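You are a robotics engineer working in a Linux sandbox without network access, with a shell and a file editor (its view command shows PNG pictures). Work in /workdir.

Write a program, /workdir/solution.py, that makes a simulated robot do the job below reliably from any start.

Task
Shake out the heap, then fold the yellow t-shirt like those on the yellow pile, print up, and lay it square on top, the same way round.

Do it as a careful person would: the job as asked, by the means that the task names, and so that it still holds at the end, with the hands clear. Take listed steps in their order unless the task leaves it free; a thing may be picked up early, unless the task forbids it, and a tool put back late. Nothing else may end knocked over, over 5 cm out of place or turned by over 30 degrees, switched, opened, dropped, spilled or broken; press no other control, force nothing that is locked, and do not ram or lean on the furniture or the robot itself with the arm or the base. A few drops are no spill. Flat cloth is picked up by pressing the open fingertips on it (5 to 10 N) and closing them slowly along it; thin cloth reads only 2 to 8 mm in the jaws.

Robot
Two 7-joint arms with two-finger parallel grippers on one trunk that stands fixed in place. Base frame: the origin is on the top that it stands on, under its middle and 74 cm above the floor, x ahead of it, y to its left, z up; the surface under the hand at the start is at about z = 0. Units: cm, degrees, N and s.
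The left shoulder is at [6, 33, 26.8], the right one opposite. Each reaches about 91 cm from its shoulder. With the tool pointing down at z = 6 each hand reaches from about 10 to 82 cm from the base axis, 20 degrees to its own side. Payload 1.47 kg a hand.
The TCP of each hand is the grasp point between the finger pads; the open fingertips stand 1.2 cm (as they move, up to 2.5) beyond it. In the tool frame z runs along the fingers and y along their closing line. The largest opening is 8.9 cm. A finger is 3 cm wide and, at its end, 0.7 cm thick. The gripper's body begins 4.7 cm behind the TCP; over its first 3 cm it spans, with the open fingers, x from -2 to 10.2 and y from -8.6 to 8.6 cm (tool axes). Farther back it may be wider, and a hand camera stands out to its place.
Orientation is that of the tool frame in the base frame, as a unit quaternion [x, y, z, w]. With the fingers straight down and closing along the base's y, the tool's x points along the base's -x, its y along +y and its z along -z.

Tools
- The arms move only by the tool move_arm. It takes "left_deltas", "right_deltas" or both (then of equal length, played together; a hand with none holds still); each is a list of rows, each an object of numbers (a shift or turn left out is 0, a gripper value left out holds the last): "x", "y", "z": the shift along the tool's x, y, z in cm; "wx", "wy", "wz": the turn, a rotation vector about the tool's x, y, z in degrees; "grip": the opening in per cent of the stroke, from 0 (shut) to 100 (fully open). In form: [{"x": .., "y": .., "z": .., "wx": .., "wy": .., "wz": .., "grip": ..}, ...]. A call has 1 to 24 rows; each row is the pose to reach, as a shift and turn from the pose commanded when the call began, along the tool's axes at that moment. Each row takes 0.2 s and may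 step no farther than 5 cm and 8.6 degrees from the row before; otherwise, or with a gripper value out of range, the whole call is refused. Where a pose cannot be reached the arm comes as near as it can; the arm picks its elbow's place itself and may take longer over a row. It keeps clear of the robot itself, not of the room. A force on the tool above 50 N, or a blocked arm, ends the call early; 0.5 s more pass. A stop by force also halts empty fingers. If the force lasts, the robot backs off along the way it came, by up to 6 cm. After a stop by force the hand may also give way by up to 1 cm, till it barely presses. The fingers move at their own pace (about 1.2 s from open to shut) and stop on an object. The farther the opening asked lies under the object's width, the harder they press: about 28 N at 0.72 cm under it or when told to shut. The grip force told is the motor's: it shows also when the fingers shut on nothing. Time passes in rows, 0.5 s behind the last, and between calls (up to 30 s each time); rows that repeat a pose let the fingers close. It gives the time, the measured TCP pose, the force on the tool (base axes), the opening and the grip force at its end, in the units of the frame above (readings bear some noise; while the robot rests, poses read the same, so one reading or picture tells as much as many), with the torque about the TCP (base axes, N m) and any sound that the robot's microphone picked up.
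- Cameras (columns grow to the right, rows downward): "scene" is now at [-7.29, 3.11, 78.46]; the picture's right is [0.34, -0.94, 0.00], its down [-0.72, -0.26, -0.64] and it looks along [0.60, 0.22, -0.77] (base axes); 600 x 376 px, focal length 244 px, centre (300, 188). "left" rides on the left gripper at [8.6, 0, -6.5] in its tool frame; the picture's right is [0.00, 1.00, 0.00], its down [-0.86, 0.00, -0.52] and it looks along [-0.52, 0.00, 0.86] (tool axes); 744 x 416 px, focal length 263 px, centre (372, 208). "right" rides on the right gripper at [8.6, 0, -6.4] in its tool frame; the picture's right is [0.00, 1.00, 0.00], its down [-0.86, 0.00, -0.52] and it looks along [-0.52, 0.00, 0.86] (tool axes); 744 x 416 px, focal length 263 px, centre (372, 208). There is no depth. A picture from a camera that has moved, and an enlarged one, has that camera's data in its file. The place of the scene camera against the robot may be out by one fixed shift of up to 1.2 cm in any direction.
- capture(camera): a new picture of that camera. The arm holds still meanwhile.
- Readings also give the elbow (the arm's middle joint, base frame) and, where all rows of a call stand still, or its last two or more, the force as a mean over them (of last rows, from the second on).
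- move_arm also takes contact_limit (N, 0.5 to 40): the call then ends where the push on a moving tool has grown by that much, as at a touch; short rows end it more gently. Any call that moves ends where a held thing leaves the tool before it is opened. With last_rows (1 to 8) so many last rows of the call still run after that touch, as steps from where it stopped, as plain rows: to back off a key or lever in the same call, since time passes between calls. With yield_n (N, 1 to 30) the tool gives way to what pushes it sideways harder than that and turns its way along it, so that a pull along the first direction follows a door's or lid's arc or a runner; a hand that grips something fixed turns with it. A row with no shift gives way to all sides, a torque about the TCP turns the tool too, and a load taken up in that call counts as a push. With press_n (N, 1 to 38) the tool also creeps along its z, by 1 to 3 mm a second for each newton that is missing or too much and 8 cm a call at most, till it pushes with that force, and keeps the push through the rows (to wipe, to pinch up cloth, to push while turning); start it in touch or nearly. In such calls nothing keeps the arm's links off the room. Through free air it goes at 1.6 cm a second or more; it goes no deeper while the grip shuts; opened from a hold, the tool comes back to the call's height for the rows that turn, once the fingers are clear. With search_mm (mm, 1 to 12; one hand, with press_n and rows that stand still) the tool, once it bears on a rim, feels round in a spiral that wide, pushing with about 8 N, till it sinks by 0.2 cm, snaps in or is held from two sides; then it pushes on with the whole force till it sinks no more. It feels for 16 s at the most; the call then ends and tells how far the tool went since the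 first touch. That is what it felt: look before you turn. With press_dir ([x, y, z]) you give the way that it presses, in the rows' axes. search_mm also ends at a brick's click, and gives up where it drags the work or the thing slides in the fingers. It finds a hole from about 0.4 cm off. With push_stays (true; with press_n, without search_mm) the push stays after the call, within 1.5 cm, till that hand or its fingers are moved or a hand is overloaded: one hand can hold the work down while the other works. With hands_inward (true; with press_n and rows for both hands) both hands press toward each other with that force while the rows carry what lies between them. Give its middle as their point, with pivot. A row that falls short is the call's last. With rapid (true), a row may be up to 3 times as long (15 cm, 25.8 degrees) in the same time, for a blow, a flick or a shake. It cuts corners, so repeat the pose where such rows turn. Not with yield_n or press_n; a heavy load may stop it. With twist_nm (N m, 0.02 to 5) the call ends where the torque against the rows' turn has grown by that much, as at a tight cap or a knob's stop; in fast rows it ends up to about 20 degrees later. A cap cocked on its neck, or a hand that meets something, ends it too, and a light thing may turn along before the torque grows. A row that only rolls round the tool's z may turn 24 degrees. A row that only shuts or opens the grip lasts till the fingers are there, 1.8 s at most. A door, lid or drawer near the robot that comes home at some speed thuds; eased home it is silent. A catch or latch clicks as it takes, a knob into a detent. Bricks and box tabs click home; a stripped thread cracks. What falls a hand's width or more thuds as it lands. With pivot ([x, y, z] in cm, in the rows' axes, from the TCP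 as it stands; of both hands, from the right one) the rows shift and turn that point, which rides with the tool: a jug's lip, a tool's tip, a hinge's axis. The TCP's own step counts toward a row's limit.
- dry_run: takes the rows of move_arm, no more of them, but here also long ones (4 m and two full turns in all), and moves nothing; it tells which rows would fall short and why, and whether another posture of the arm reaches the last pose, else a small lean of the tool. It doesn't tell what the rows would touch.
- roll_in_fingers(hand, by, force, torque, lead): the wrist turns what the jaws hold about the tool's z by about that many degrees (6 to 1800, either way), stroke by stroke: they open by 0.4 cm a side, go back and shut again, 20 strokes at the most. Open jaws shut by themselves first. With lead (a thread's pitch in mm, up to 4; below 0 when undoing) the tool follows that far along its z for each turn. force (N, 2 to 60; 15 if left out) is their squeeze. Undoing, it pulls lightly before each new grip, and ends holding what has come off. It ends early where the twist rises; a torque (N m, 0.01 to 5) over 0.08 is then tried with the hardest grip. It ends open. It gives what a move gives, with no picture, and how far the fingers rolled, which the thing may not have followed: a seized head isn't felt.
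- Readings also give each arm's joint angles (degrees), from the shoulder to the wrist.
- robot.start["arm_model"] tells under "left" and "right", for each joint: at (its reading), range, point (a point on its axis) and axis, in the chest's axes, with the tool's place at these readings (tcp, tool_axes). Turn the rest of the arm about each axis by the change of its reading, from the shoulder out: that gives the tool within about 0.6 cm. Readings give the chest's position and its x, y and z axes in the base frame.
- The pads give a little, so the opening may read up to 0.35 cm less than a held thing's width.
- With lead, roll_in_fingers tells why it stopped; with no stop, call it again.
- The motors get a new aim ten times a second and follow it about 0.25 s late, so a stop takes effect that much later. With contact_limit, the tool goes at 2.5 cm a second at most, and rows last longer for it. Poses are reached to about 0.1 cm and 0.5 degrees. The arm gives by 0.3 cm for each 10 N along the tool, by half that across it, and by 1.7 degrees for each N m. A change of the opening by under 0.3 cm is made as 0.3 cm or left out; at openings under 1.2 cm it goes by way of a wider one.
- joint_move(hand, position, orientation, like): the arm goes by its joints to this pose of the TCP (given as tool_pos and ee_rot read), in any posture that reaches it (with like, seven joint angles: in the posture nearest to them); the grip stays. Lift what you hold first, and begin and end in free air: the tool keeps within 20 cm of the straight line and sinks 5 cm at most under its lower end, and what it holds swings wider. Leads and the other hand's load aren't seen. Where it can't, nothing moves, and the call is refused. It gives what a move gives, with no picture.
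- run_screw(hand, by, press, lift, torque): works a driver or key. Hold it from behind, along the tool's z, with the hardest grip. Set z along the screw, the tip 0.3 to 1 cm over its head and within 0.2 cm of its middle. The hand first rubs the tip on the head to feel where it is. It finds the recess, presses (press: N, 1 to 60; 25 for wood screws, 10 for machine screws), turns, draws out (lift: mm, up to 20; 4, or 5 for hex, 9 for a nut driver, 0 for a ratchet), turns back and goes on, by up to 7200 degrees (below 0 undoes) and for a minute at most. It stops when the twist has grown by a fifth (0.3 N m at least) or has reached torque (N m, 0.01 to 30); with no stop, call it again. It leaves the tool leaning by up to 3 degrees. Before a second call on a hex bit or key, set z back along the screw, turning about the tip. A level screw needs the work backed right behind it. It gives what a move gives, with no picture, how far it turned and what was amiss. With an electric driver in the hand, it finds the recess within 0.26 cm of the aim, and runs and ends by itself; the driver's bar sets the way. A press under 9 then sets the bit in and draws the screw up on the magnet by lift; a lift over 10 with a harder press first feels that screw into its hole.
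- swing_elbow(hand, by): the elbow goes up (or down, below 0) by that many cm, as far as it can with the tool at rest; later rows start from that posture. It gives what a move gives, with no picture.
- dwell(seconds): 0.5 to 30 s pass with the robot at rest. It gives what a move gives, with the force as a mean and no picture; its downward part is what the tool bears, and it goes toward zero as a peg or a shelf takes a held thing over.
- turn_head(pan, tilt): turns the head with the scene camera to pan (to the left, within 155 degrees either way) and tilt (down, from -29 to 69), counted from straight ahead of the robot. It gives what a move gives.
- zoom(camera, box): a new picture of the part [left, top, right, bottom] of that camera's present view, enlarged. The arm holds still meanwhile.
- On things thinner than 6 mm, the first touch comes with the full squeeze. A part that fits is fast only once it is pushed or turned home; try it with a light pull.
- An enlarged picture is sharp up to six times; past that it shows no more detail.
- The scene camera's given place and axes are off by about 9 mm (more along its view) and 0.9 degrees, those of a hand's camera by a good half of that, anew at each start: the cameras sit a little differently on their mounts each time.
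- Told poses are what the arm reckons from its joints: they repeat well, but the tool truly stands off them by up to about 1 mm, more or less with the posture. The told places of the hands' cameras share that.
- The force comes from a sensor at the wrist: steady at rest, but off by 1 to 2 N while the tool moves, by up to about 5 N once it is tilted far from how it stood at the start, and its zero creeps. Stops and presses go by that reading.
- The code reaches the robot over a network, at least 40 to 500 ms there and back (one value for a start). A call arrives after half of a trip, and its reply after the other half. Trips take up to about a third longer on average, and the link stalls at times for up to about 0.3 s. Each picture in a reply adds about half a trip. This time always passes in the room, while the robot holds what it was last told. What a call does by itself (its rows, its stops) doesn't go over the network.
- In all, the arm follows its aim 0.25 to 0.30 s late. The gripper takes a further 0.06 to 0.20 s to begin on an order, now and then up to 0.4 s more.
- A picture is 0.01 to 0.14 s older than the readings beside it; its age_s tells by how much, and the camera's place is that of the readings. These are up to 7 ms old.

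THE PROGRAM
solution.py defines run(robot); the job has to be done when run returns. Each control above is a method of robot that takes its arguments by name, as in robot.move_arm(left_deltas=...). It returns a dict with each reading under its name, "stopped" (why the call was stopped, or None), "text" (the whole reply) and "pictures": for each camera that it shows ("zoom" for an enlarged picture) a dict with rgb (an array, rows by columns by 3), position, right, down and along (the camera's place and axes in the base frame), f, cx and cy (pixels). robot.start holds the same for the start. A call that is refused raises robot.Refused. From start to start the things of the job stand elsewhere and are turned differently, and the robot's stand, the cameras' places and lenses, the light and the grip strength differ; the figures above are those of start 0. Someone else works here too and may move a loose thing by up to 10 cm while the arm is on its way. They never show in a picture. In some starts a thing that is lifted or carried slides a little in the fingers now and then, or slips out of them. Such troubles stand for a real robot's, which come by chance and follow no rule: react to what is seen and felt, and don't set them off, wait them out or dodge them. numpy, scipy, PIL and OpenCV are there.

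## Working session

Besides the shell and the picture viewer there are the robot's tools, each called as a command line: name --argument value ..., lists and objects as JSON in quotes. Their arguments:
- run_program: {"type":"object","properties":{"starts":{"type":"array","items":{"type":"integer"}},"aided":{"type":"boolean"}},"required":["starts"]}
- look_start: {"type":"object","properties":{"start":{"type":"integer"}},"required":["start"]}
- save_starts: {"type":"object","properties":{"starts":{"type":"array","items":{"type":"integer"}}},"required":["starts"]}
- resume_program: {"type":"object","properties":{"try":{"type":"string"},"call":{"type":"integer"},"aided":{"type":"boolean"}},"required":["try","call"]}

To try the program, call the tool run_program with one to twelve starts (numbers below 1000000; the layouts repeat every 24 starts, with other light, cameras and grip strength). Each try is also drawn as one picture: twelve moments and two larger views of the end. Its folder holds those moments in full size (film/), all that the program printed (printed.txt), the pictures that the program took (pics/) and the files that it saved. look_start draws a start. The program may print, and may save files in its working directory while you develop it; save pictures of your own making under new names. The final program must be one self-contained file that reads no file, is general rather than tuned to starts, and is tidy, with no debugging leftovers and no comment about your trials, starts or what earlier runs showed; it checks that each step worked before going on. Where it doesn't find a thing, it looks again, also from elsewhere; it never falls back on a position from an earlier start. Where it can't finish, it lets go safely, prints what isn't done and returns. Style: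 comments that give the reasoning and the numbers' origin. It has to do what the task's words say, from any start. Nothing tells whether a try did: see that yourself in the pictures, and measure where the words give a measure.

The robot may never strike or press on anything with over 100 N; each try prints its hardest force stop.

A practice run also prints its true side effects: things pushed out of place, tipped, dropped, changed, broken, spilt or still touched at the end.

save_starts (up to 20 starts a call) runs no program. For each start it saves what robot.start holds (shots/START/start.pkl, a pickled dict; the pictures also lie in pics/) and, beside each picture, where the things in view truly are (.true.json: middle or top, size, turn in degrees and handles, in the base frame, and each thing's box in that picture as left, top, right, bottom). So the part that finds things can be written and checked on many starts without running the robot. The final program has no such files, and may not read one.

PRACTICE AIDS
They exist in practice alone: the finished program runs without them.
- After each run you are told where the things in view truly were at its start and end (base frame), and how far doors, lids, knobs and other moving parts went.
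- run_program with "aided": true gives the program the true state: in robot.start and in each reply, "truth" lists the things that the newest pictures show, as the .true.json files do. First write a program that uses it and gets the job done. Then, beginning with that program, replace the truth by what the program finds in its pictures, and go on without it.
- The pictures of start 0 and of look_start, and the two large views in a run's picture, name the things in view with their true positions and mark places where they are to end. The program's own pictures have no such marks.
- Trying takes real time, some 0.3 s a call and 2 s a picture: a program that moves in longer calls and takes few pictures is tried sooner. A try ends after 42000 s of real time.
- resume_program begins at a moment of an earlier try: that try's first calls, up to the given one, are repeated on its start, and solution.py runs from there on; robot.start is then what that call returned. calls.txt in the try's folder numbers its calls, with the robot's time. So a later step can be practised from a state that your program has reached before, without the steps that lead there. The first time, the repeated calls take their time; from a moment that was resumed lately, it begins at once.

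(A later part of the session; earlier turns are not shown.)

View /workdir/work/a.png

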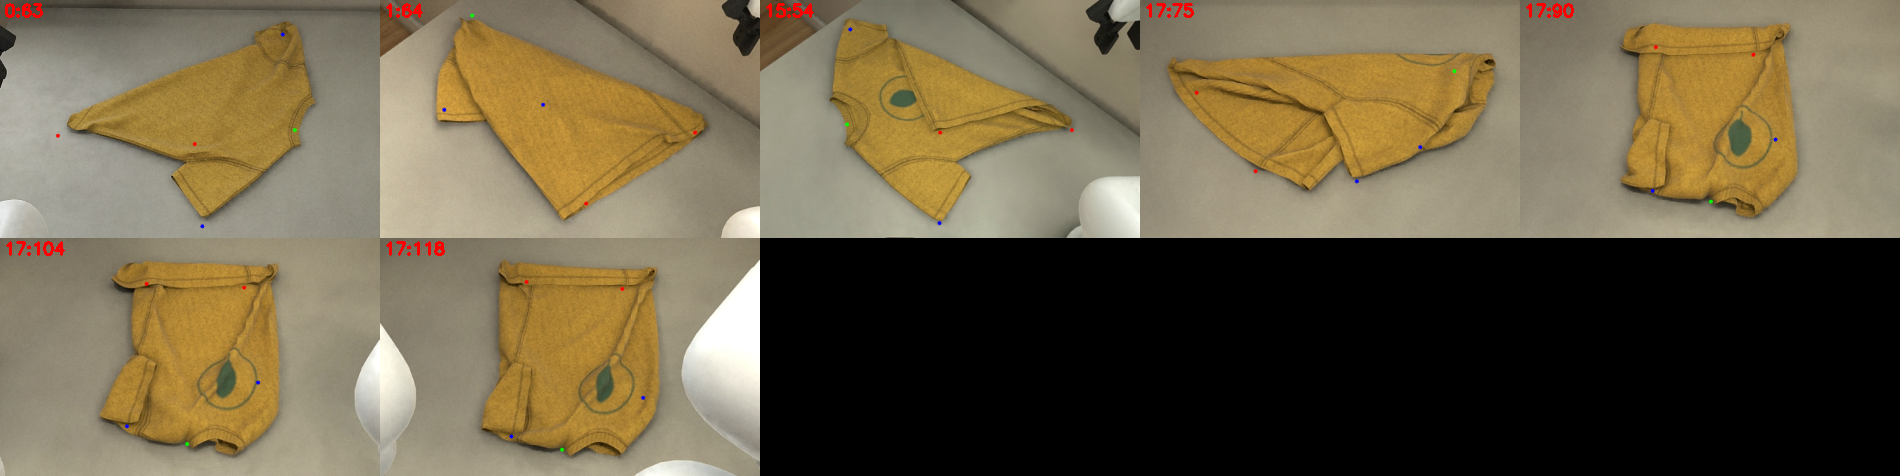

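```bash
cd /workdir; wc -l src/*.py; ls work runs | head -100
```

```text
  225 src/a_geo.py
   65 src/b_see.py
  136 src/b_see2.py
  208 src/c_arm.py
  502 src/d_job.py
   61 src/y_log.py
   93 src/z10.py
 1290 total
runs:
002_start1
004_start0
004_start1
004_start12
005_start10
005_start11
005_start13
005_start2
005_start3
005_start4
005_start5
005_start6
005_start7
005_start8
005_start9
006_start14
006_start15
006_start16
006_start17
006_start18
006_start19
006_start20
006_start21
006_start22
006_start23
007_start0
008_start19
008_start22
008_start5
009_start0
009_start11
009_start17
009_start18
009_start19
009_start2
009_start20
009_start22
009_start5
009_start7
010_start0
010_start1
010_start12
010_start13
010_start15
010_start17
010_start18
010_start22
010_start3
010_start4
010_start5
010_start8

work:
a.png
all.sh
b.png
build.sh
kin.py
lib0.py
mk.sh
mock.py
rooms.pkl
s0.png
s1.png
sheet.py
t1.py
t10.py
t2.py
t3.py
t4.py
t5.py
t6.py
t7.py
t8.py
t9.py
view.py
```

```bash
cd /workdir; cat src/a_geo.py src/b_see.py
```

```text
from itertools import product

import cv2
import numpy as np
from scipy import ndimage
from scipy.spatial.transform import Rotation

LEFT, RIGHT = "left", "right"
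HANDS = (LEFT, RIGHT)
OTHER = {LEFT: RIGHT, RIGHT: LEFT}
SIDE = {LEFT: 1, RIGHT: -1}
SHOULDER = {LEFT: np.array([6.0, 33.0, 26.8]), RIGHT: np.array([6.0, -33.0, 26.8])}
UP = np.array([0.0, 0.0, 1.0])


class Trouble(Exception):
    """A step did not work; the text says what was seen or felt."""


# ------------------------------------------------------------------ geometry

def vec(*values):
    return np.array(values, float)


def norm(v):
    return np.linalg.norm(v, axis=-1)


def unit(v):
    v = np.asarray(v, float)
    return v / np.maximum(norm(v), 1e-9)[..., None]


def wrap(angle, half=180.0):
    return (angle + half) % (2 * half) - half


def heading(v):
    return np.degrees(np.arctan2(v[..., 1], v[..., 0]))


def along(angle):
    return np.stack([np.cos(np.radians(angle)), np.sin(np.radians(angle))], -1)


def lattice(first, second):
    return np.stack(np.meshgrid(first, second, indexing="ij"), -1).astype(float)


def at_height(points, z):
    points = np.asarray(points, float)[..., :2]
    return np.concatenate([points, np.broadcast_to(z, points.shape[:-1])[..., None]], -1)


def subdivide(path, parts):
    """Cuts each leg of a path (its last axis but one) into equal parts."""
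    t = np.arange(parts)[:, None] / parts
    legs = path[..., :-1, None, :] * (1 - t) + path[..., 1:, None, :] * t
    return np.concatenate([legs.reshape(path.shape[:-2] + (-1, path.shape[-1])), path[..., -1:, :]], -2)


class Frame:
    """A place on the table. Local points are (across, ahead), with an optional height."""

    def __init__(self, origin, angle):
        self.origin, self.angle = np.asarray(origin, float), angle
        self.axes = np.array([along(angle - 90), along(angle)])

    def world(self, points):
        points = np.array(points, float)
        points[..., :2] = self.origin + points[..., :2] @ self.axes
        return points

    def local(self, points):
        return (np.asarray(points)[..., :2] - self.origin) @ self.axes.T


def bearing(hand, point):
    """The heading from the shoulder. It runs on through the inner side and past the back,
    as the arm goes there between the mast and its own base, away from the walls."""
    inward = -60 * SIDE[hand]
    return inward + wrap(heading(np.asarray(point)[..., :2] - SHOULDER[hand][:2]) - inward)


# A pose is [x, y, z, yaw, lean_x, lean_y]: yaw is the heading of the tool's x (the
# camera's side), lean is the way and the angle by which the fingers leave the vertical.
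# Yaw is kept within 180 degrees of the hand's bearing from its shoulder, so that a
# straight blend of two poses never winds the last joint through its stop.

def pose(hand, xy, z, yaw=None, lean=(0.0, 0.0)):
    out = bearing(hand, xy)
    return np.r_[xy[:2], z, out if yaw is None else out + wrap(yaw - out), lean]


def raised(poses, dz):
    return poses + vec(0, 0, dz, 0, 0, 0)


def shifted(poses, shift):
    return poses + np.r_[shift, 0, 0, 0, 0]


def tool_axes(poses):
    poses = np.asarray(poses)
    tilt = np.stack([poses[..., 5], -poses[..., 4], 0 * poses[..., 4]], -1).reshape(-1, 3)
    c, s = along(poses[..., 3]).reshape(-1, 2).T
    upright = np.array([[c, s, 0 * c], [s, -c, 0 * c], [0 * c, 0 * c, 0 * c - 1]]).transpose(2, 0, 1)
    return (Rotation.from_rotvec(tilt, degrees=True).as_matrix() @ upright).reshape(poses.shape[:-1] + (3, 3))


def pose_of(hand, position, axes):
    lean = unit(axes[:2, 2]) * np.degrees(np.arccos(np.clip(-axes[2, 2], -1, 1)))
    x = Rotation.from_rotvec([-lean[1], lean[0], 0], degrees=True).apply(axes[:, 0])
    return pose(hand, position, position[2], heading(x), lean)


# The hand as balls (tool x, y, z, radius): fingertips, linkage, body, camera, cable block,
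# wrist. Sizes are from the robot's description and its pictures, with the jaws half open.
HAND_BALLS = np.array([
    [0, 2, 0.8, 1.5], [0, -2, 0.8, 1.5], [0, 4.2, -5.5, 2.4], [0, -4.2, -5.5, 2.4],
    [0, 2, -10, 4], [0, -2, -10, 4], [8.6, 0, -7, 2.4], [5.5, 0, -12, 2.2], [-5.5, 0, -13, 2.6],
    [0, 0, -17, 5.0], [0, 0, -24.7, 5.2]])
# From arm_model: upper arm, forearm, the wrist's side step, and wrist to TCP.
UPPER_ARM, FOREARM, WRIST_STEP, HAND_LENGTH = 29.8, 35.1, 7.6, 24.7
ARM_RADII = vec(6, 5.5, 5.5, 7, 7)
RADII = np.r_[HAND_BALLS[:, 3], ARM_RADII]


def wrist_of(hand, poses):
    """The forearm's end, the normal of the arm's plane, and the margin to the ends of its reach."""
    lean = np.radians(norm(poses[..., 4:]))[..., None]
    z = np.concatenate([unit(poses[..., 4:]) * np.sin(lean), -np.cos(lean)], -1)
    flange = poses[..., :3] - HAND_LENGTH * z
    side = at_height(along(bearing(hand, flange) + 90), 0.0)
    wrist = flange - WRIST_STEP * unit(np.cross(z, side))
    span = norm(wrist - SHOULDER[hand])
    # The elbow's range lets the wrist come no nearer to the shoulder than 13.5 cm. A wrist
    # right over the shoulder would spin the first joint, so 8 cm are kept from there.
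    off_axis = norm(flange[..., :2] - SHOULDER[hand][:2]) - 8
    return wrist, side, np.min([span - 13.5, UPPER_ARM + FOREARM - 1 - span, off_axis], 0)


def within_reach(hand, poses):
    """Leans the tool from or toward the shoulder as little as brings the wrist into reach."""
    leans = np.array(sorted(range(-20, 51, 5), key=abs), float)
    tries = np.repeat(poses[..., None, :], len(leans), -2)
    tries[..., 4:] += along(bearing(hand, poses))[..., None, :] * leans[:, None]
    first = np.argmax(np.minimum(wrist_of(hand, tries)[2], 2.5), -1)
    return np.take_along_axis(tries, first[..., None, None], -2)[..., 0, :]


def arm_balls(hand, poses):
    """The middles of balls round hand and arm, with the elbow up."""
    balls = poses[..., None, :3] + HAND_BALLS[:, :3] @ np.swapaxes(tool_axes(poses), -1, -2)
    wrist, side, _ = wrist_of(hand, poses)
    shoulder = SHOULDER[hand]
    span = np.clip(norm(wrist - shoulder), 8, UPPER_ARM + FOREARM - 0.01)[..., None]
    ahead = (UPPER_ARM ** 2 - FOREARM ** 2 + span ** 2) / (2 * span)
    line = unit(wrist - shoulder)
    elbow = shoulder + ahead * line + np.sqrt(UPPER_ARM ** 2 - ahead ** 2) * unit(np.cross(line, side))
    arm = np.stack([wrist, (2 * wrist + elbow) / 3, (wrist + 2 * elbow) / 3, elbow, (elbow + shoulder) / 2], -2)
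    return np.concatenate([balls, arm], -2)


def gaps_between(left_paths, right_paths):
    """The least gap between the arms, for each pairing of a left path with a right one."""
    a = np.moveaxis(arm_balls(LEFT, left_paths), 1, 0).astype(np.float32)
    b = np.moveaxis(arm_balls(RIGHT, right_paths), 1, 0).astype(np.float32)
    steps, balls = len(a), len(RADII)
    a, b = a.reshape(steps, -1, 3), b.reshape(steps, -1, 3)
    squares = (a * a).sum(-1)[:, :, None] + (b * b).sum(-1)[:, None] - 2 * a @ b.transpose(0, 2, 1)
    nearest = np.sqrt(np.maximum(squares.min(0), 0)).reshape(len(left_paths), balls, len(right_paths), balls)
    return (nearest - RADII[:, None, None] - RADII).min((1, 3))


def post_gap(points, centre, radius, top):
    return np.hypot(np.maximum(norm(points[..., :2] - centre[:2]) - radius, 0), np.maximum(points[..., 2] - top, 0))


class Room:
    """The table top as a rectangle: u runs to the long wall, v along it to the open end."""

    # Triangulated in the pictures: the walls stand 1 cm behind the top, and the window sill
    # juts 5 cm over it, 15 to 19 cm up, along the last 31 cm before the open end.
    WALL_GAP, SILL_DEPTH, SILL_LENGTH, SILL_Z = 0.7, 5.0, 31.0, (15.0, 19.0)

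    def __init__(self, angle, low, high):
        self.angle, self.low, self.high = angle, vec(*low), vec(*high)
        self.axes = np.array([along(angle), along(angle + 90)])

    def inside(self, points):
        """How far points are from the nearest edge of the top (negative: beyond it)."""
        uv = np.asarray(points)[..., :2] @ self.axes.T
        return np.minimum(uv - self.low, self.high - uv).min(-1)

    def free(self, points):
        """How far table points are from an edge and from the feet of the robot."""
        feet = [norm(points[..., :2] - SHOULDER[h][:2]) - 6.5 for h in HANDS]
        return np.min(feet + [norm(points[..., :2] - vec(2, 0)) - 6, self.inside(points)], 0)

    def gaps(self, hand, points):
        """How far points are from the walls, the sill, the mast and the other arm's base."""
        u, v = np.moveaxis(points[..., :2] @ self.axes.T, -1, 0)
        z = points[..., 2]
        sill = norm(np.maximum(np.stack([self.high[0] - self.SILL_DEPTH - u, self.high[1] - self.SILL_LENGTH - v,
                                         np.maximum(self.SILL_Z[0] - z, z - self.SILL_Z[1])], -1), 0))
        return np.min([self.high[0] + self.WALL_GAP - u, v - self.low[1] + self.WALL_GAP, sill,
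                       post_gap(points, SHOULDER[OTHER[hand]], 8, 36),
                       post_gap(points, vec(0, 0), 2.5, 90), post_gap(points, vec(3, 0), 4.5, 10)], 0)

    def clearance(self, hand, poses, load=None):
        """The least room that hand and arm have at these poses, reach and joint stop included.
        A load is a set of balls (across the jaws, depth under the TCP, radius)."""
        balls = arm_balls(hand, poses)
        own = post_gap(balls, SHOULDER[hand], 6, 34)
        own[..., -3:] = 99
        wind = (170 - abs(poses[..., 3] - bearing(hand, poses))) / 4
        rooms = [(np.minimum(self.gaps(hand, balls), own) - RADII).min(-1), wrist_of(hand, poses)[2], wind]
        for across, depth, radius in () if load is None else load:
            ball = at_height(poses[..., :2] + across * along(poses[..., 3]), poses[..., 2] - depth)
            rooms.append(np.minimum(self.gaps(hand, ball), post_gap(ball, SHOULDER[hand], 6, 34)) - radius)
        return np.min(rooms, 0)




# -------------------------------------------------------------------- vision

def project(picture, points):
    d = np.asarray(points, float) - picture["position"]
    depth = np.maximum(d @ picture["along"], 1e-3)
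    return np.stack([picture["cx"] + picture["f"] * (d @ picture["right"]) / depth,
                     picture["cy"] + picture["f"] * (d @ picture["down"]) / depth], -1)


def unproject(picture, pixels, z):
    pixels = np.asarray(pixels, float)
    ray = picture["along"] + ((pixels[..., :1] - picture["cx"]) * picture["right"]
                              + (pixels[..., 1:] - picture["cy"]) * picture["down"]) / picture["f"]
    return picture["position"] + ray * (z - picture["position"][2]) / np.minimum(ray[..., 2:], -1e-3)


def log_colour(picture, blur=0.8):
    """Logarithms of red, green and blue: their differences depend little on light and shade."""
    return np.moveaxis(np.log(cv2.GaussianBlur(picture["rgb"].astype(np.float32), (0, 0), blur) + 4), -1, 0)


def sample(picture, layer, points, outside=np.nan):
    """Values of a per-pixel layer where the picture shows a grid of points."""
    pixels = (project(picture, points) - 0.5).astype(np.float32)
    return cv2.remap(layer.astype(np.float32), pixels[..., 0], pixels[..., 1], cv2.INTER_LINEAR,
                     borderValue=outside)


TABLE_SIZE = (80, 120)  # measured in plan views of the top


def find_room(pictures):
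    """Fits the table's rectangle. Walls and floor are both warmer in colour than the grey top,
    so red over blue steps up across each of its edges, by 0.06 at the least."""
    ticks = np.arange(-110.0, 110.5)
    grid = np.stack(np.meshgrid(ticks, ticks, [0.0], indexing="ij"), -1)[:, :, 0]
    slopes = []
    for picture in pictures:
        red, _, blue = log_colour(picture, 1.0)
        warmth = cv2.GaussianBlur(sample(picture, red - blue, grid), (5, 5), 1.0)
        slope = np.nan_to_num(np.stack(np.gradient(warmth), -1))
        # Capped, so that the length of an edge counts and not its contrast.
        slopes.append(slope / np.maximum(norm(slope), 0.02)[..., None])
    slope = np.sum(slopes, 0).astype(np.float32)
    middle = len(ticks) // 2

    def fit(angle):
        turn = cv2.getRotationMatrix2D((middle, middle), -angle, 1)
        turned = cv2.warpAffine(slope, turn, slope.shape[:2]) @ np.array([along(angle), along(angle + 90)]).T
        steps = turned * (abs(turned) > 0.9 * norm(turned)[..., None])
        score = 0
        for k in (0, 1):
            # Sum along each side, for every place of the rectangle's low corner.
            sums = np.cumsum(steps[..., k], 1 - k)
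            (a, b), size = np.ogrid[middle - 45:middle, middle - 95:middle - 30], TABLE_SIZE
            sides = sums[a + size[0], b + size[1]] - sums[a + size[0], b] - sums[a, b + size[1]] + sums[a, b]
            score = score + sides
        i, j = np.unravel_index(np.argmax(score), score.shape)
        return score[i, j], angle, vec(i - 45, j - 95)

    _, angle, _ = max((fit(a) for a in np.arange(-66, 24, 3.0)), key=lambda f: f[0])
    _, angle, low = max((fit(a) for a in angle + np.arange(-2, 2.1, 0.5)), key=lambda f: f[0])
    return Room(angle, low, low + TABLE_SIZE)
```

```bash
cd /workdir; cat src/b_see2.py src/c_arm.py
```

```text
def yellow_mask(picture):
    """Green squared over red times blue is e^0.55 on the shirts and about e^0.06 on the table."""
    red, green, blue = log_colour(picture)
    mask = (2 * green - red - blue > 0.3) & (red - green > -0.6) & (green > np.log(22))
    return cv2.morphologyEx(mask.astype(np.uint8), cv2.MORPH_OPEN, np.ones((3, 3), np.uint8))


def other_things(picture, room):
    """Table points covered by something strongly coloured that is not yellow."""
    red, green, blue = log_colour(picture, 1.5)
    grid = at_height(lattice(np.arange(-60, 90, 2), np.arange(-90, 70, 2)), 1.5)
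    tint = sample(picture, np.where(green > np.log(18), red + blue - 2 * green, 0), grid, 0)
    return grid[ndimage.binary_opening((tint > 0.3) & (room.inside(grid) > 2), np.ones((2, 2)))][:, :2]


def resample(outline, step):
    closed = np.r_[outline, outline[:1]]
    run = np.r_[0, np.cumsum(norm(np.diff(closed, axis=0)))]
    return np.stack([np.interp(np.arange(0, run[-1], step), run, c) for c in closed.T], -1)


class Patch:
    """A yellow area of a picture, as a plan view at a given height."""

    CELL, STEP, MARGIN = 0.25, 0.3, 20.0

    def __init__(self, picture, contour, z):
        self.picture, self.z = picture, z
        height, width = picture["rgb"].shape[:2]
        self.cut = bool((contour < 2).any() or (contour > (width - 3, height - 3)).any())
        self.outline = resample(unproject(picture, contour + 0.5, z)[:, :2], self.STEP)
        self.low = self.outline.min(0) - self.MARGIN
        self.mask = np.zeros(((np.ptp(self.outline, axis=0) + 2 * self.MARGIN) / self.CELL).astype(int), np.uint8)
        cv2.fillPoly(self.mask, [np.round((self.outline - self.low)[:, ::-1] / self.CELL * 16).astype(np.int32)], 1, shift=4)
        self.points = self.low + np.argwhere(self.mask) * self.CELL
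        self.area, self.centre = len(self.points) * self.CELL ** 2, self.points.mean(0)

    def covers(self, points):
        cells = np.moveaxis((np.asarray(points) - self.low) / self.CELL, -1, 0)
        return ndimage.map_coordinates(self.mask, cells, order=0).astype(float)

    def inward(self, points, radius=3.0):
        """The way into the cloth from rim points, and the share of a disc round them that is
        cloth: a half on a straight edge, a quarter at a square corner."""
        disc = lattice(*[np.linspace(-radius, radius, 16)] * 2).reshape(-1, 2)
        disc = disc[norm(disc) < radius]
        inside = self.covers(np.asarray(points)[..., None, :] + disc)
        return unit(inside @ disc), inside.mean(-1)

    def tips(self):
        """The rim's outward corners, the sharpest first."""
        share = ndimage.gaussian_filter1d(self.inward(self.outline)[1], 1.0, mode="wrap")
        found = np.flatnonzero((share <= ndimage.minimum_filter1d(share, 21, mode="wrap")) & (share < 0.41))
        return self.outline[found[np.argsort(share[found])]]

    def farthest(self, measure):
        """The rim point with the greatest measure; a corner counts up to 3 cm more than an edge."""
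        return self.outline[np.argmax(measure(self.outline) - 12 * self.inward(self.outline)[1])]

    def ends(self):
        first = self.farthest(lambda p: norm(p[:, None] - p[::5]).max(1))
        return first, self.farthest(lambda p: norm(p - first))

    def printed(self):
        """The points that show the green print: red is below green there, well above on yellow."""
        red, green, _ = log_colour(self.picture)
        points = self.points[ndimage.binary_erosion(self.mask, iterations=4)[self.mask > 0]]
        hue = sample(self.picture, red - green, at_height(points, self.z)[:, None, :][::2], 9)[:, 0]
        return points[::2][hue < np.median(hue) - 0.28]

    def box(self):
        """The tightest rectangle: middle, sides, heading of the first side, share that is cloth."""
        middle, sides, angle = cv2.minAreaRect(self.outline.astype(np.float32))
        return vec(*middle), vec(*sides), angle, self.area / max(np.prod(sides), 1)


def patches(picture, room, z):
    """The yellow areas on the table, the largest first."""
    found = []
    for contour in cv2.findContours(yellow_mask(picture), cv2.RETR_EXTERNAL, cv2.CHAIN_APPROX_NONE)[0]:
        points = unproject(picture, contour[:, 0] + 0.5, z)[:, :2]
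        if len(points) > 30 and np.mean(room.inside(points) > -3) > 0.7 and np.ptp(points, axis=0).max() < 120:
            if cv2.contourArea(points.astype(np.float32)) > 25:
                found.append(Patch(picture, contour[:, 0], z))
    return sorted(found, key=lambda patch: -patch.area)


def realign(patch, picture, point):
    """How far the cloth round a point lies from where the patch has it, as a hand camera sees
    it from near, and the share of that view which then agrees."""
    near, slack, cell = 9.0, 4.5, Patch.CELL
    ticks = np.arange(-near, near + 0.01, cell)
    layer = 2.0 * yellow_mask(picture) - 1
    layer[int(picture["cy"] + 0.15 * picture["f"]):] = 0  # the fingers stand below this row
    seen = sample(picture, layer, at_height(point + lattice(ticks, ticks), patch.z), 0)
    ticks = np.arange(-near - slack, near + slack + 0.01, cell)
    expected = (2 * patch.covers(point + lattice(ticks, ticks)) - 1).astype(np.float32)
    match = cv2.matchTemplate(expected, seen, cv2.TM_CCORR) / max(abs(seen).sum(), 1)
    shifts = lattice(*[np.linspace(slack, -slack, len(match))] * 2)
    best = np.unravel_index(np.argmax(match - 0.002 * norm(shifts) ** 2), match.shape)
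    return shifts[best], (1 + match[best]) / 2


class Packet(Frame):
    """A folded shirt: its middle, its heading toward the collar, its width and length."""

    def __init__(self, patch):
        middle, sides, angle, self.fill = patch.box()
        green = patch.printed()
        if patch.cut or len(green) < 60:
            raise Trouble("no whole folded shirt with a print is in view")
        # The print lies nearer to the fold than to the collar.
        quarter = int(np.round((heading(middle - green.mean(0)) - angle) / 90))
        super().__init__(middle, wrap(angle + 90 * quarter))
        self.length, self.width = sides[quarter % 2], sides[1 - quarter % 2]
        self.patch = patch


def find_hem(patch):
    """Two square corners a hem's width apart, with a straight rim between and the body behind.
    Returns the frame on the hem, looking toward the neck, and the width; or None."""
    found = []
    for a, b in product(patch.tips(), repeat=2):
        width = norm(a - b)
        if not 0.78 * HEM < width < 1.12 * HEM:
            continue
        frame = Frame((a + b) / 2, heading(a - b) + 90)
        across = np.linspace(-width / 2 + 2, width / 2 - 2, 14)
        body = patch.covers(frame.world(lattice(across, np.arange(2.0, 16)))).mean()
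        beyond = patch.covers(frame.world(lattice(across, (-2.5, -4)))).mean()
        beside = patch.covers(frame.world(lattice(vec(-1, 1) * (width / 2 + 2.5), np.arange(0.0, 8)))).mean()
        found.append((1 - body + beyond + beside + 0.3 * abs(width / HEM - 1), frame, width))
    best = min(found, key=lambda f: f[0], default=(1,))
    return best[1:] if best[0] < 0.2 else None


# -------------------------------------------------------------------- motion

ENOUGH = 3.0    # more clearance than this earns nothing: the room is known to about 2 cm
TOO_TIGHT = -0.5  # the balls stand out of the real arm by at least this much
TIP = 2.6       # height of the TCP when nearly shut fingertips touch the table
HOVER = 12.0    # from here a hand camera sees 9 cm all round the coming grip
AJAR = 45       # per cent: 4 cm between the fingertips


def best_together(choices):
    """Picks one path a hand. choices: hand -> (paths, clearances, costs).
    Returns the paths, their clearance, and their worth."""
    kept = {}
    for hand, (paths, rooms, costs) in choices.items():
        order = np.argsort(costs - np.minimum(rooms, ENOUGH) - 4 * np.minimum(rooms, 1))[:24]
        kept[hand] = paths[order], rooms[order], costs[order]
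    if len(kept) == 2:
        (left, left_room, left_cost), (right, right_room, right_cost) = kept[LEFT], kept[RIGHT]
        rooms = np.minimum(np.minimum.outer(left_room, right_room), gaps_between(left, right))
        costs = np.add.outer(left_cost, right_cost)
    else:
        (_, rooms, costs), = kept.values()
    worth = np.minimum(rooms, ENOUGH) + 4 * np.minimum(rooms - 1, 0) - costs
    pick = np.unravel_index(np.argmax(worth), worth.shape)
    return {hand: kept[hand][0][i] for hand, i in zip(sorted(kept), pick)}, rooms[pick], worth[pick]


def ways_to_work(room, hand, points, closing, slack, roll=0.0):
    """The ways to pinch at the first point and carry on through the others, with the jaws
    closing along the given headings or up to slack degrees off them. The tool may tip
    about the closing line, which keeps both fingertips on the table; roll is a further lean."""
    points = np.asarray(points, float)
    yaws = np.broadcast_to(closing, len(points)) + 90.0
    yaws = yaws - 180 * np.round(np.mean(yaws - bearing(hand, points)) / 180)
    kinds = np.array(list(product((-180, 0, 180), np.arange(-slack, slack + 1, 15), (0, -10, 10, -20, 20))), float)
    yaws = yaws + kinds[:, :1] + kinds[:, 1:2]
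    usable = abs(yaws - bearing(hand, points)).max(1) < 185
    kinds, yaws = kinds[usable], yaws[usable]
    if not len(kinds):
        raise Trouble("the wrist cannot turn that far")
    paths = np.concatenate([np.broadcast_to(points, yaws.shape + (3,)), yaws[..., None],
                            kinds[:, 2, None, None] * along(yaws) + roll], -1)
    paths[:, 1:] = within_reach(hand, paths[:, 1:])
    paths = np.concatenate([subdivide(paths, 2), raised(paths[:, :1], HOVER - TIP)], 1)  # the approach counts too
    return paths, room.clearance(hand, paths).min(-1), abs(kinds[:, 1]) / 50 + (kinds[:, 2] / 14) ** 2


def plan_work(room, works, hands=None, held=None):
    """Shares one or two works (arguments of ways_to_work) out to the hands; held is the pose
    of the last hand if it has its grip already.
    Returns hand -> path, the hands in the order of the works, the clearance and the worth."""
    orders = [hands] if hands else [HANDS[:len(works)], HANDS[::-1][:len(works)]]
    plans = []
    for order in orders:
        choices = {h: ways_to_work(room, h, *w) for h, w in zip(order, works)}
        if held is not None:
            paths, rooms, costs = choices[order[-1]]
            paths[:, 0], paths[:, 1], paths[:, -1] = held, (held + paths[:, 2]) / 2, held
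            choices[order[-1]] = paths, room.clearance(order[-1], paths).min(-1), costs + abs(paths[:, 2, 3] - held[3]) / 60
        paths, clear, worth = best_together(choices)
        plans.append(({hand: path[:-1:2] for hand, path in paths.items()}, order, clear, worth))
    return max(plans, key=lambda plan: plan[3])


def ways_to_travel(room, hand, start, goal, load=None):
    """Paths through free air: straight or round the shoulder, level or over a rise."""
    t = np.linspace(0, 1, 17)[:, None]
    swell = np.minimum(1, 4 * np.minimum(t, 1 - t))[:, 0]
    straight = start + t * (goal - start)
    ends, centre = np.array([start, goal]), SHOULDER[hand][:2]
    angles = np.interp(t[:, 0], (0, 1), bearing(hand, ends))
    radii = np.interp(t[:, 0], (0, 1), norm(ends[:, :2] - centre))
    paths = []
    rounds = [(None, 0), (0, 0), (15, -15), (17, -12), (19, -8), (20, 0), (22, 0), (28, 0), (36, 0)]
    for (radius, lean), rise in product(rounds, (0, 22, 32, 42, 50)):
        path = straight.copy()
        if radius is not None:
            path[:, :2] = centre + along(angles) * (radii + swell * (radius - radii) * (radius > 0))[:, None]
            path[:, 4:] += along(angles) * (lean * swell)[:, None]
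        path[:, 2] += swell * np.maximum(rise - path[:, 2], 0)
        paths.append(path)
    paths = np.array(paths)
    paths[:, 1:-1] = within_reach(hand, paths[:, 1:-1])
    lengths = norm(np.diff(paths[..., :3], axis=1)).sum(1)
    return paths, room.clearance(hand, paths[:, 1:-1], load).min(-1), lengths / 40


class Arms:
    """Moves the arms and keeps the newest readings."""

    def __init__(self, robot, room):
        self.robot, self.room, self.last = robot, room, robot.start

    def call(self, control, **arguments):
        reply = getattr(self.robot, control)(**arguments)
        if "left_tool_pos" in reply:
            self.last = reply
        return reply

    def reading(self, hand, name):
        return np.array(self.last[f"{hand}_{name}"], float)

    def axes(self, hand):
        return Rotation.from_quat(self.reading(hand, "ee_rot")).as_matrix()

    def pose(self, hand):
        return pose_of(hand, self.reading(hand, "tool_pos"), self.axes(hand))

    def holds(self, hand):
        """Empty jaws read 0; two layers of this cloth read 0.2 cm and more."""
        return 0.1 < self.reading(hand, "gripper_width") < 2.2

    def play(self, tracks, grips=None, **options):
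        """Runs hand -> poses, one a row. grips: hand -> an opening, or one for each row."""
        count = len(next(iter(tracks.values())))
        for first in range(0, count, 24):
            arguments, fast = dict(options), False
            for hand, track in tracks.items():
                part, axes = track[first:first + 24], self.axes(hand)
                turns = Rotation.from_matrix(axes.T @ tool_axes(part))
                rows = np.c_[(part[:, :3] - self.reading(hand, "tool_pos")) @ axes, turns.as_rotvec(degrees=True)]
                steps = np.diff(rows, axis=0, prepend=0)
                fast = fast or norm(steps[:, :3]).max() > 4.7 or norm(steps[:, 3:]).max() > 8.2
                rows = [dict(zip(("x", "y", "z", "wx", "wy", "wz"), row.tolist())) for row in rows]
                if grips and hand in grips:
                    for row, grip in zip(rows, np.broadcast_to(np.array(grips[hand], float), count)[first:]):
                        if not np.isnan(grip):
                            row["grip"] = float(grip)
                arguments[hand + "_deltas"] = rows
            if fast:
                arguments["rapid"] = True
            stopped = self.call("move_arm", **arguments)["stopped"]
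            if stopped:
                raise Trouble(f"a move was stopped: {stopped}")

    def paced(self, paths, step, turn=None, starts=None):
        """Rows along hand -> path, evenly spaced by at most step cm and turn degrees."""
        turn = turn or (7.5 if step < 4.7 else 22.0)
        fine, effort = {}, 1e-6
        for hand, path in paths.items():
            fine[hand] = subdivide(np.vstack([starts[hand] if starts else self.pose(hand), path]), 6)
            turns = Rotation.from_matrix(tool_axes(fine[hand]))
            effort = np.max(np.broadcast_arrays(effort, norm(np.diff(fine[hand][:, :3], axis=0)) / step,
                                                np.degrees((turns[:-1].inv() * turns[1:]).magnitude()) / turn), 0)
        spent = np.r_[0, np.cumsum(effort)]
        marks = np.linspace(0, spent[-1], int(np.ceil(spent[-1])) + 1)[1:]
        return {hand: np.stack([np.interp(marks, spent, c) for c in path.T], -1) for hand, path in fine.items()}

    def follow(self, paths, step=4.5, turn=None, grips=None):
        self.play(self.paced(paths, step, turn), grips)
        for hand, path in paths.items():
            if norm(self.pose(hand)[:3] - np.atleast_2d(path)[-1][:3]) > 2:
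                raise Trouble(f"the {hand} arm fell short")

    def route(self, starts, goals, load):
        choices = {h: ways_to_travel(self.room, h, starts[h], goals[h], load) if h in goals
                   else (np.tile(starts[h], (1, 17, 1)), vec(99), vec(0)) for h in HANDS}
        paths, clear, _ = best_together(choices)
        return {hand: paths[hand][1:] for hand in goals}, clear

    def travel(self, goals, grip=None, load=None):
        """Takes one hand or both to their goals by the roomiest way, slower where it is tight."""
        starts = {hand: self.pose(hand) for hand in HANDS}
        plans = [[self.route(starts, goals, load)]]
        if len(goals) == 2 and plans[0][0][1] < 1:
            plans += [[self.route(starts, {h: goals[h]}, load),
                       self.route({**starts, h: goals[h]}, {OTHER[h]: goals[OTHER[h]]}, load)] for h in HANDS]
        legs = max(plans, key=lambda legs: min(clear for _, clear in legs) - 0.3 * len(legs))
        if min(clear for _, clear in legs) < TOO_TIGHT:
            raise Trouble("no clear way for the arms")
        for paths, clear in legs:
            step, turn = (float(np.clip(3 * clear, 4.5, 10)), 22.0) if load is None else (4.0, 12.0)
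            self.follow(paths, step, turn, None if grip is None else dict.fromkeys(paths, grip))

    def rest_pose(self, hand):
        """Ahead of its shoulder and high, the arm hides nothing of the table's middle."""
        spots = np.array([pose(hand, SHOULDER[hand][:2] + 23 * along(-SIDE[hand] * a), 32) for a in (0, 10, 20, 30)])
        return spots[np.argmax(np.minimum(self.room.clearance(hand, spots), ENOUGH + 1))]

    def park(self, hands=HANDS):
        self.travel({hand: self.rest_pose(hand) for hand in hands}, AJAR)

    def pinch(self, grips, floor=0.0, draws=None):
        """Sets the open fingertips on the cloth at hand -> pose, presses with 7 N and shuts them.
        With draws (hand -> shift) the hand slides meanwhile, so that one finger stays put."""
        self.follow({h: [np.r_[p[:2], floor + TIP + z, p[3:]] for z in (3.5, 1.2)] for h, p in grips.items()}, 3.5)
        rows = {}
        for hand in grips:
            rows[hand + "_deltas"] = [{}, {"grip": 0.0}]
            if draws:
                x, y, z = (np.r_[draws[hand], 0] @ self.axes(hand)).tolist()
                opening = self.reading(hand, "gripper_width") / 0.089
                rows[hand + "_deltas"] = [{}] + [
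                    {"x": x * t, "y": y * t, "z": z * t, "grip": float(opening * (1 - t))} for t in (0.25, 0.5, 0.75, 1, 1, 1)]
        self.call("move_arm", press_n=7, **rows)
        self.check_hold(grips)

    def check_hold(self, hands):
        for hand in hands:
            if not self.holds(hand):
                raise Trouble(f"the {hand} hand holds no cloth")

    def let_go(self, hands, opening=AJAR):
        """Opens where the hands are, then draws them straight up out of the cloth."""
        rise = vec(0.1, 0.2, 0.3, 0.5, 2.0, 5.0, 9.0)
        self.play({h: self.pose(h) + np.outer(rise, vec(0, 0, 1, 0, 0, 0)) for h in hands}, dict.fromkeys(hands, opening))
```

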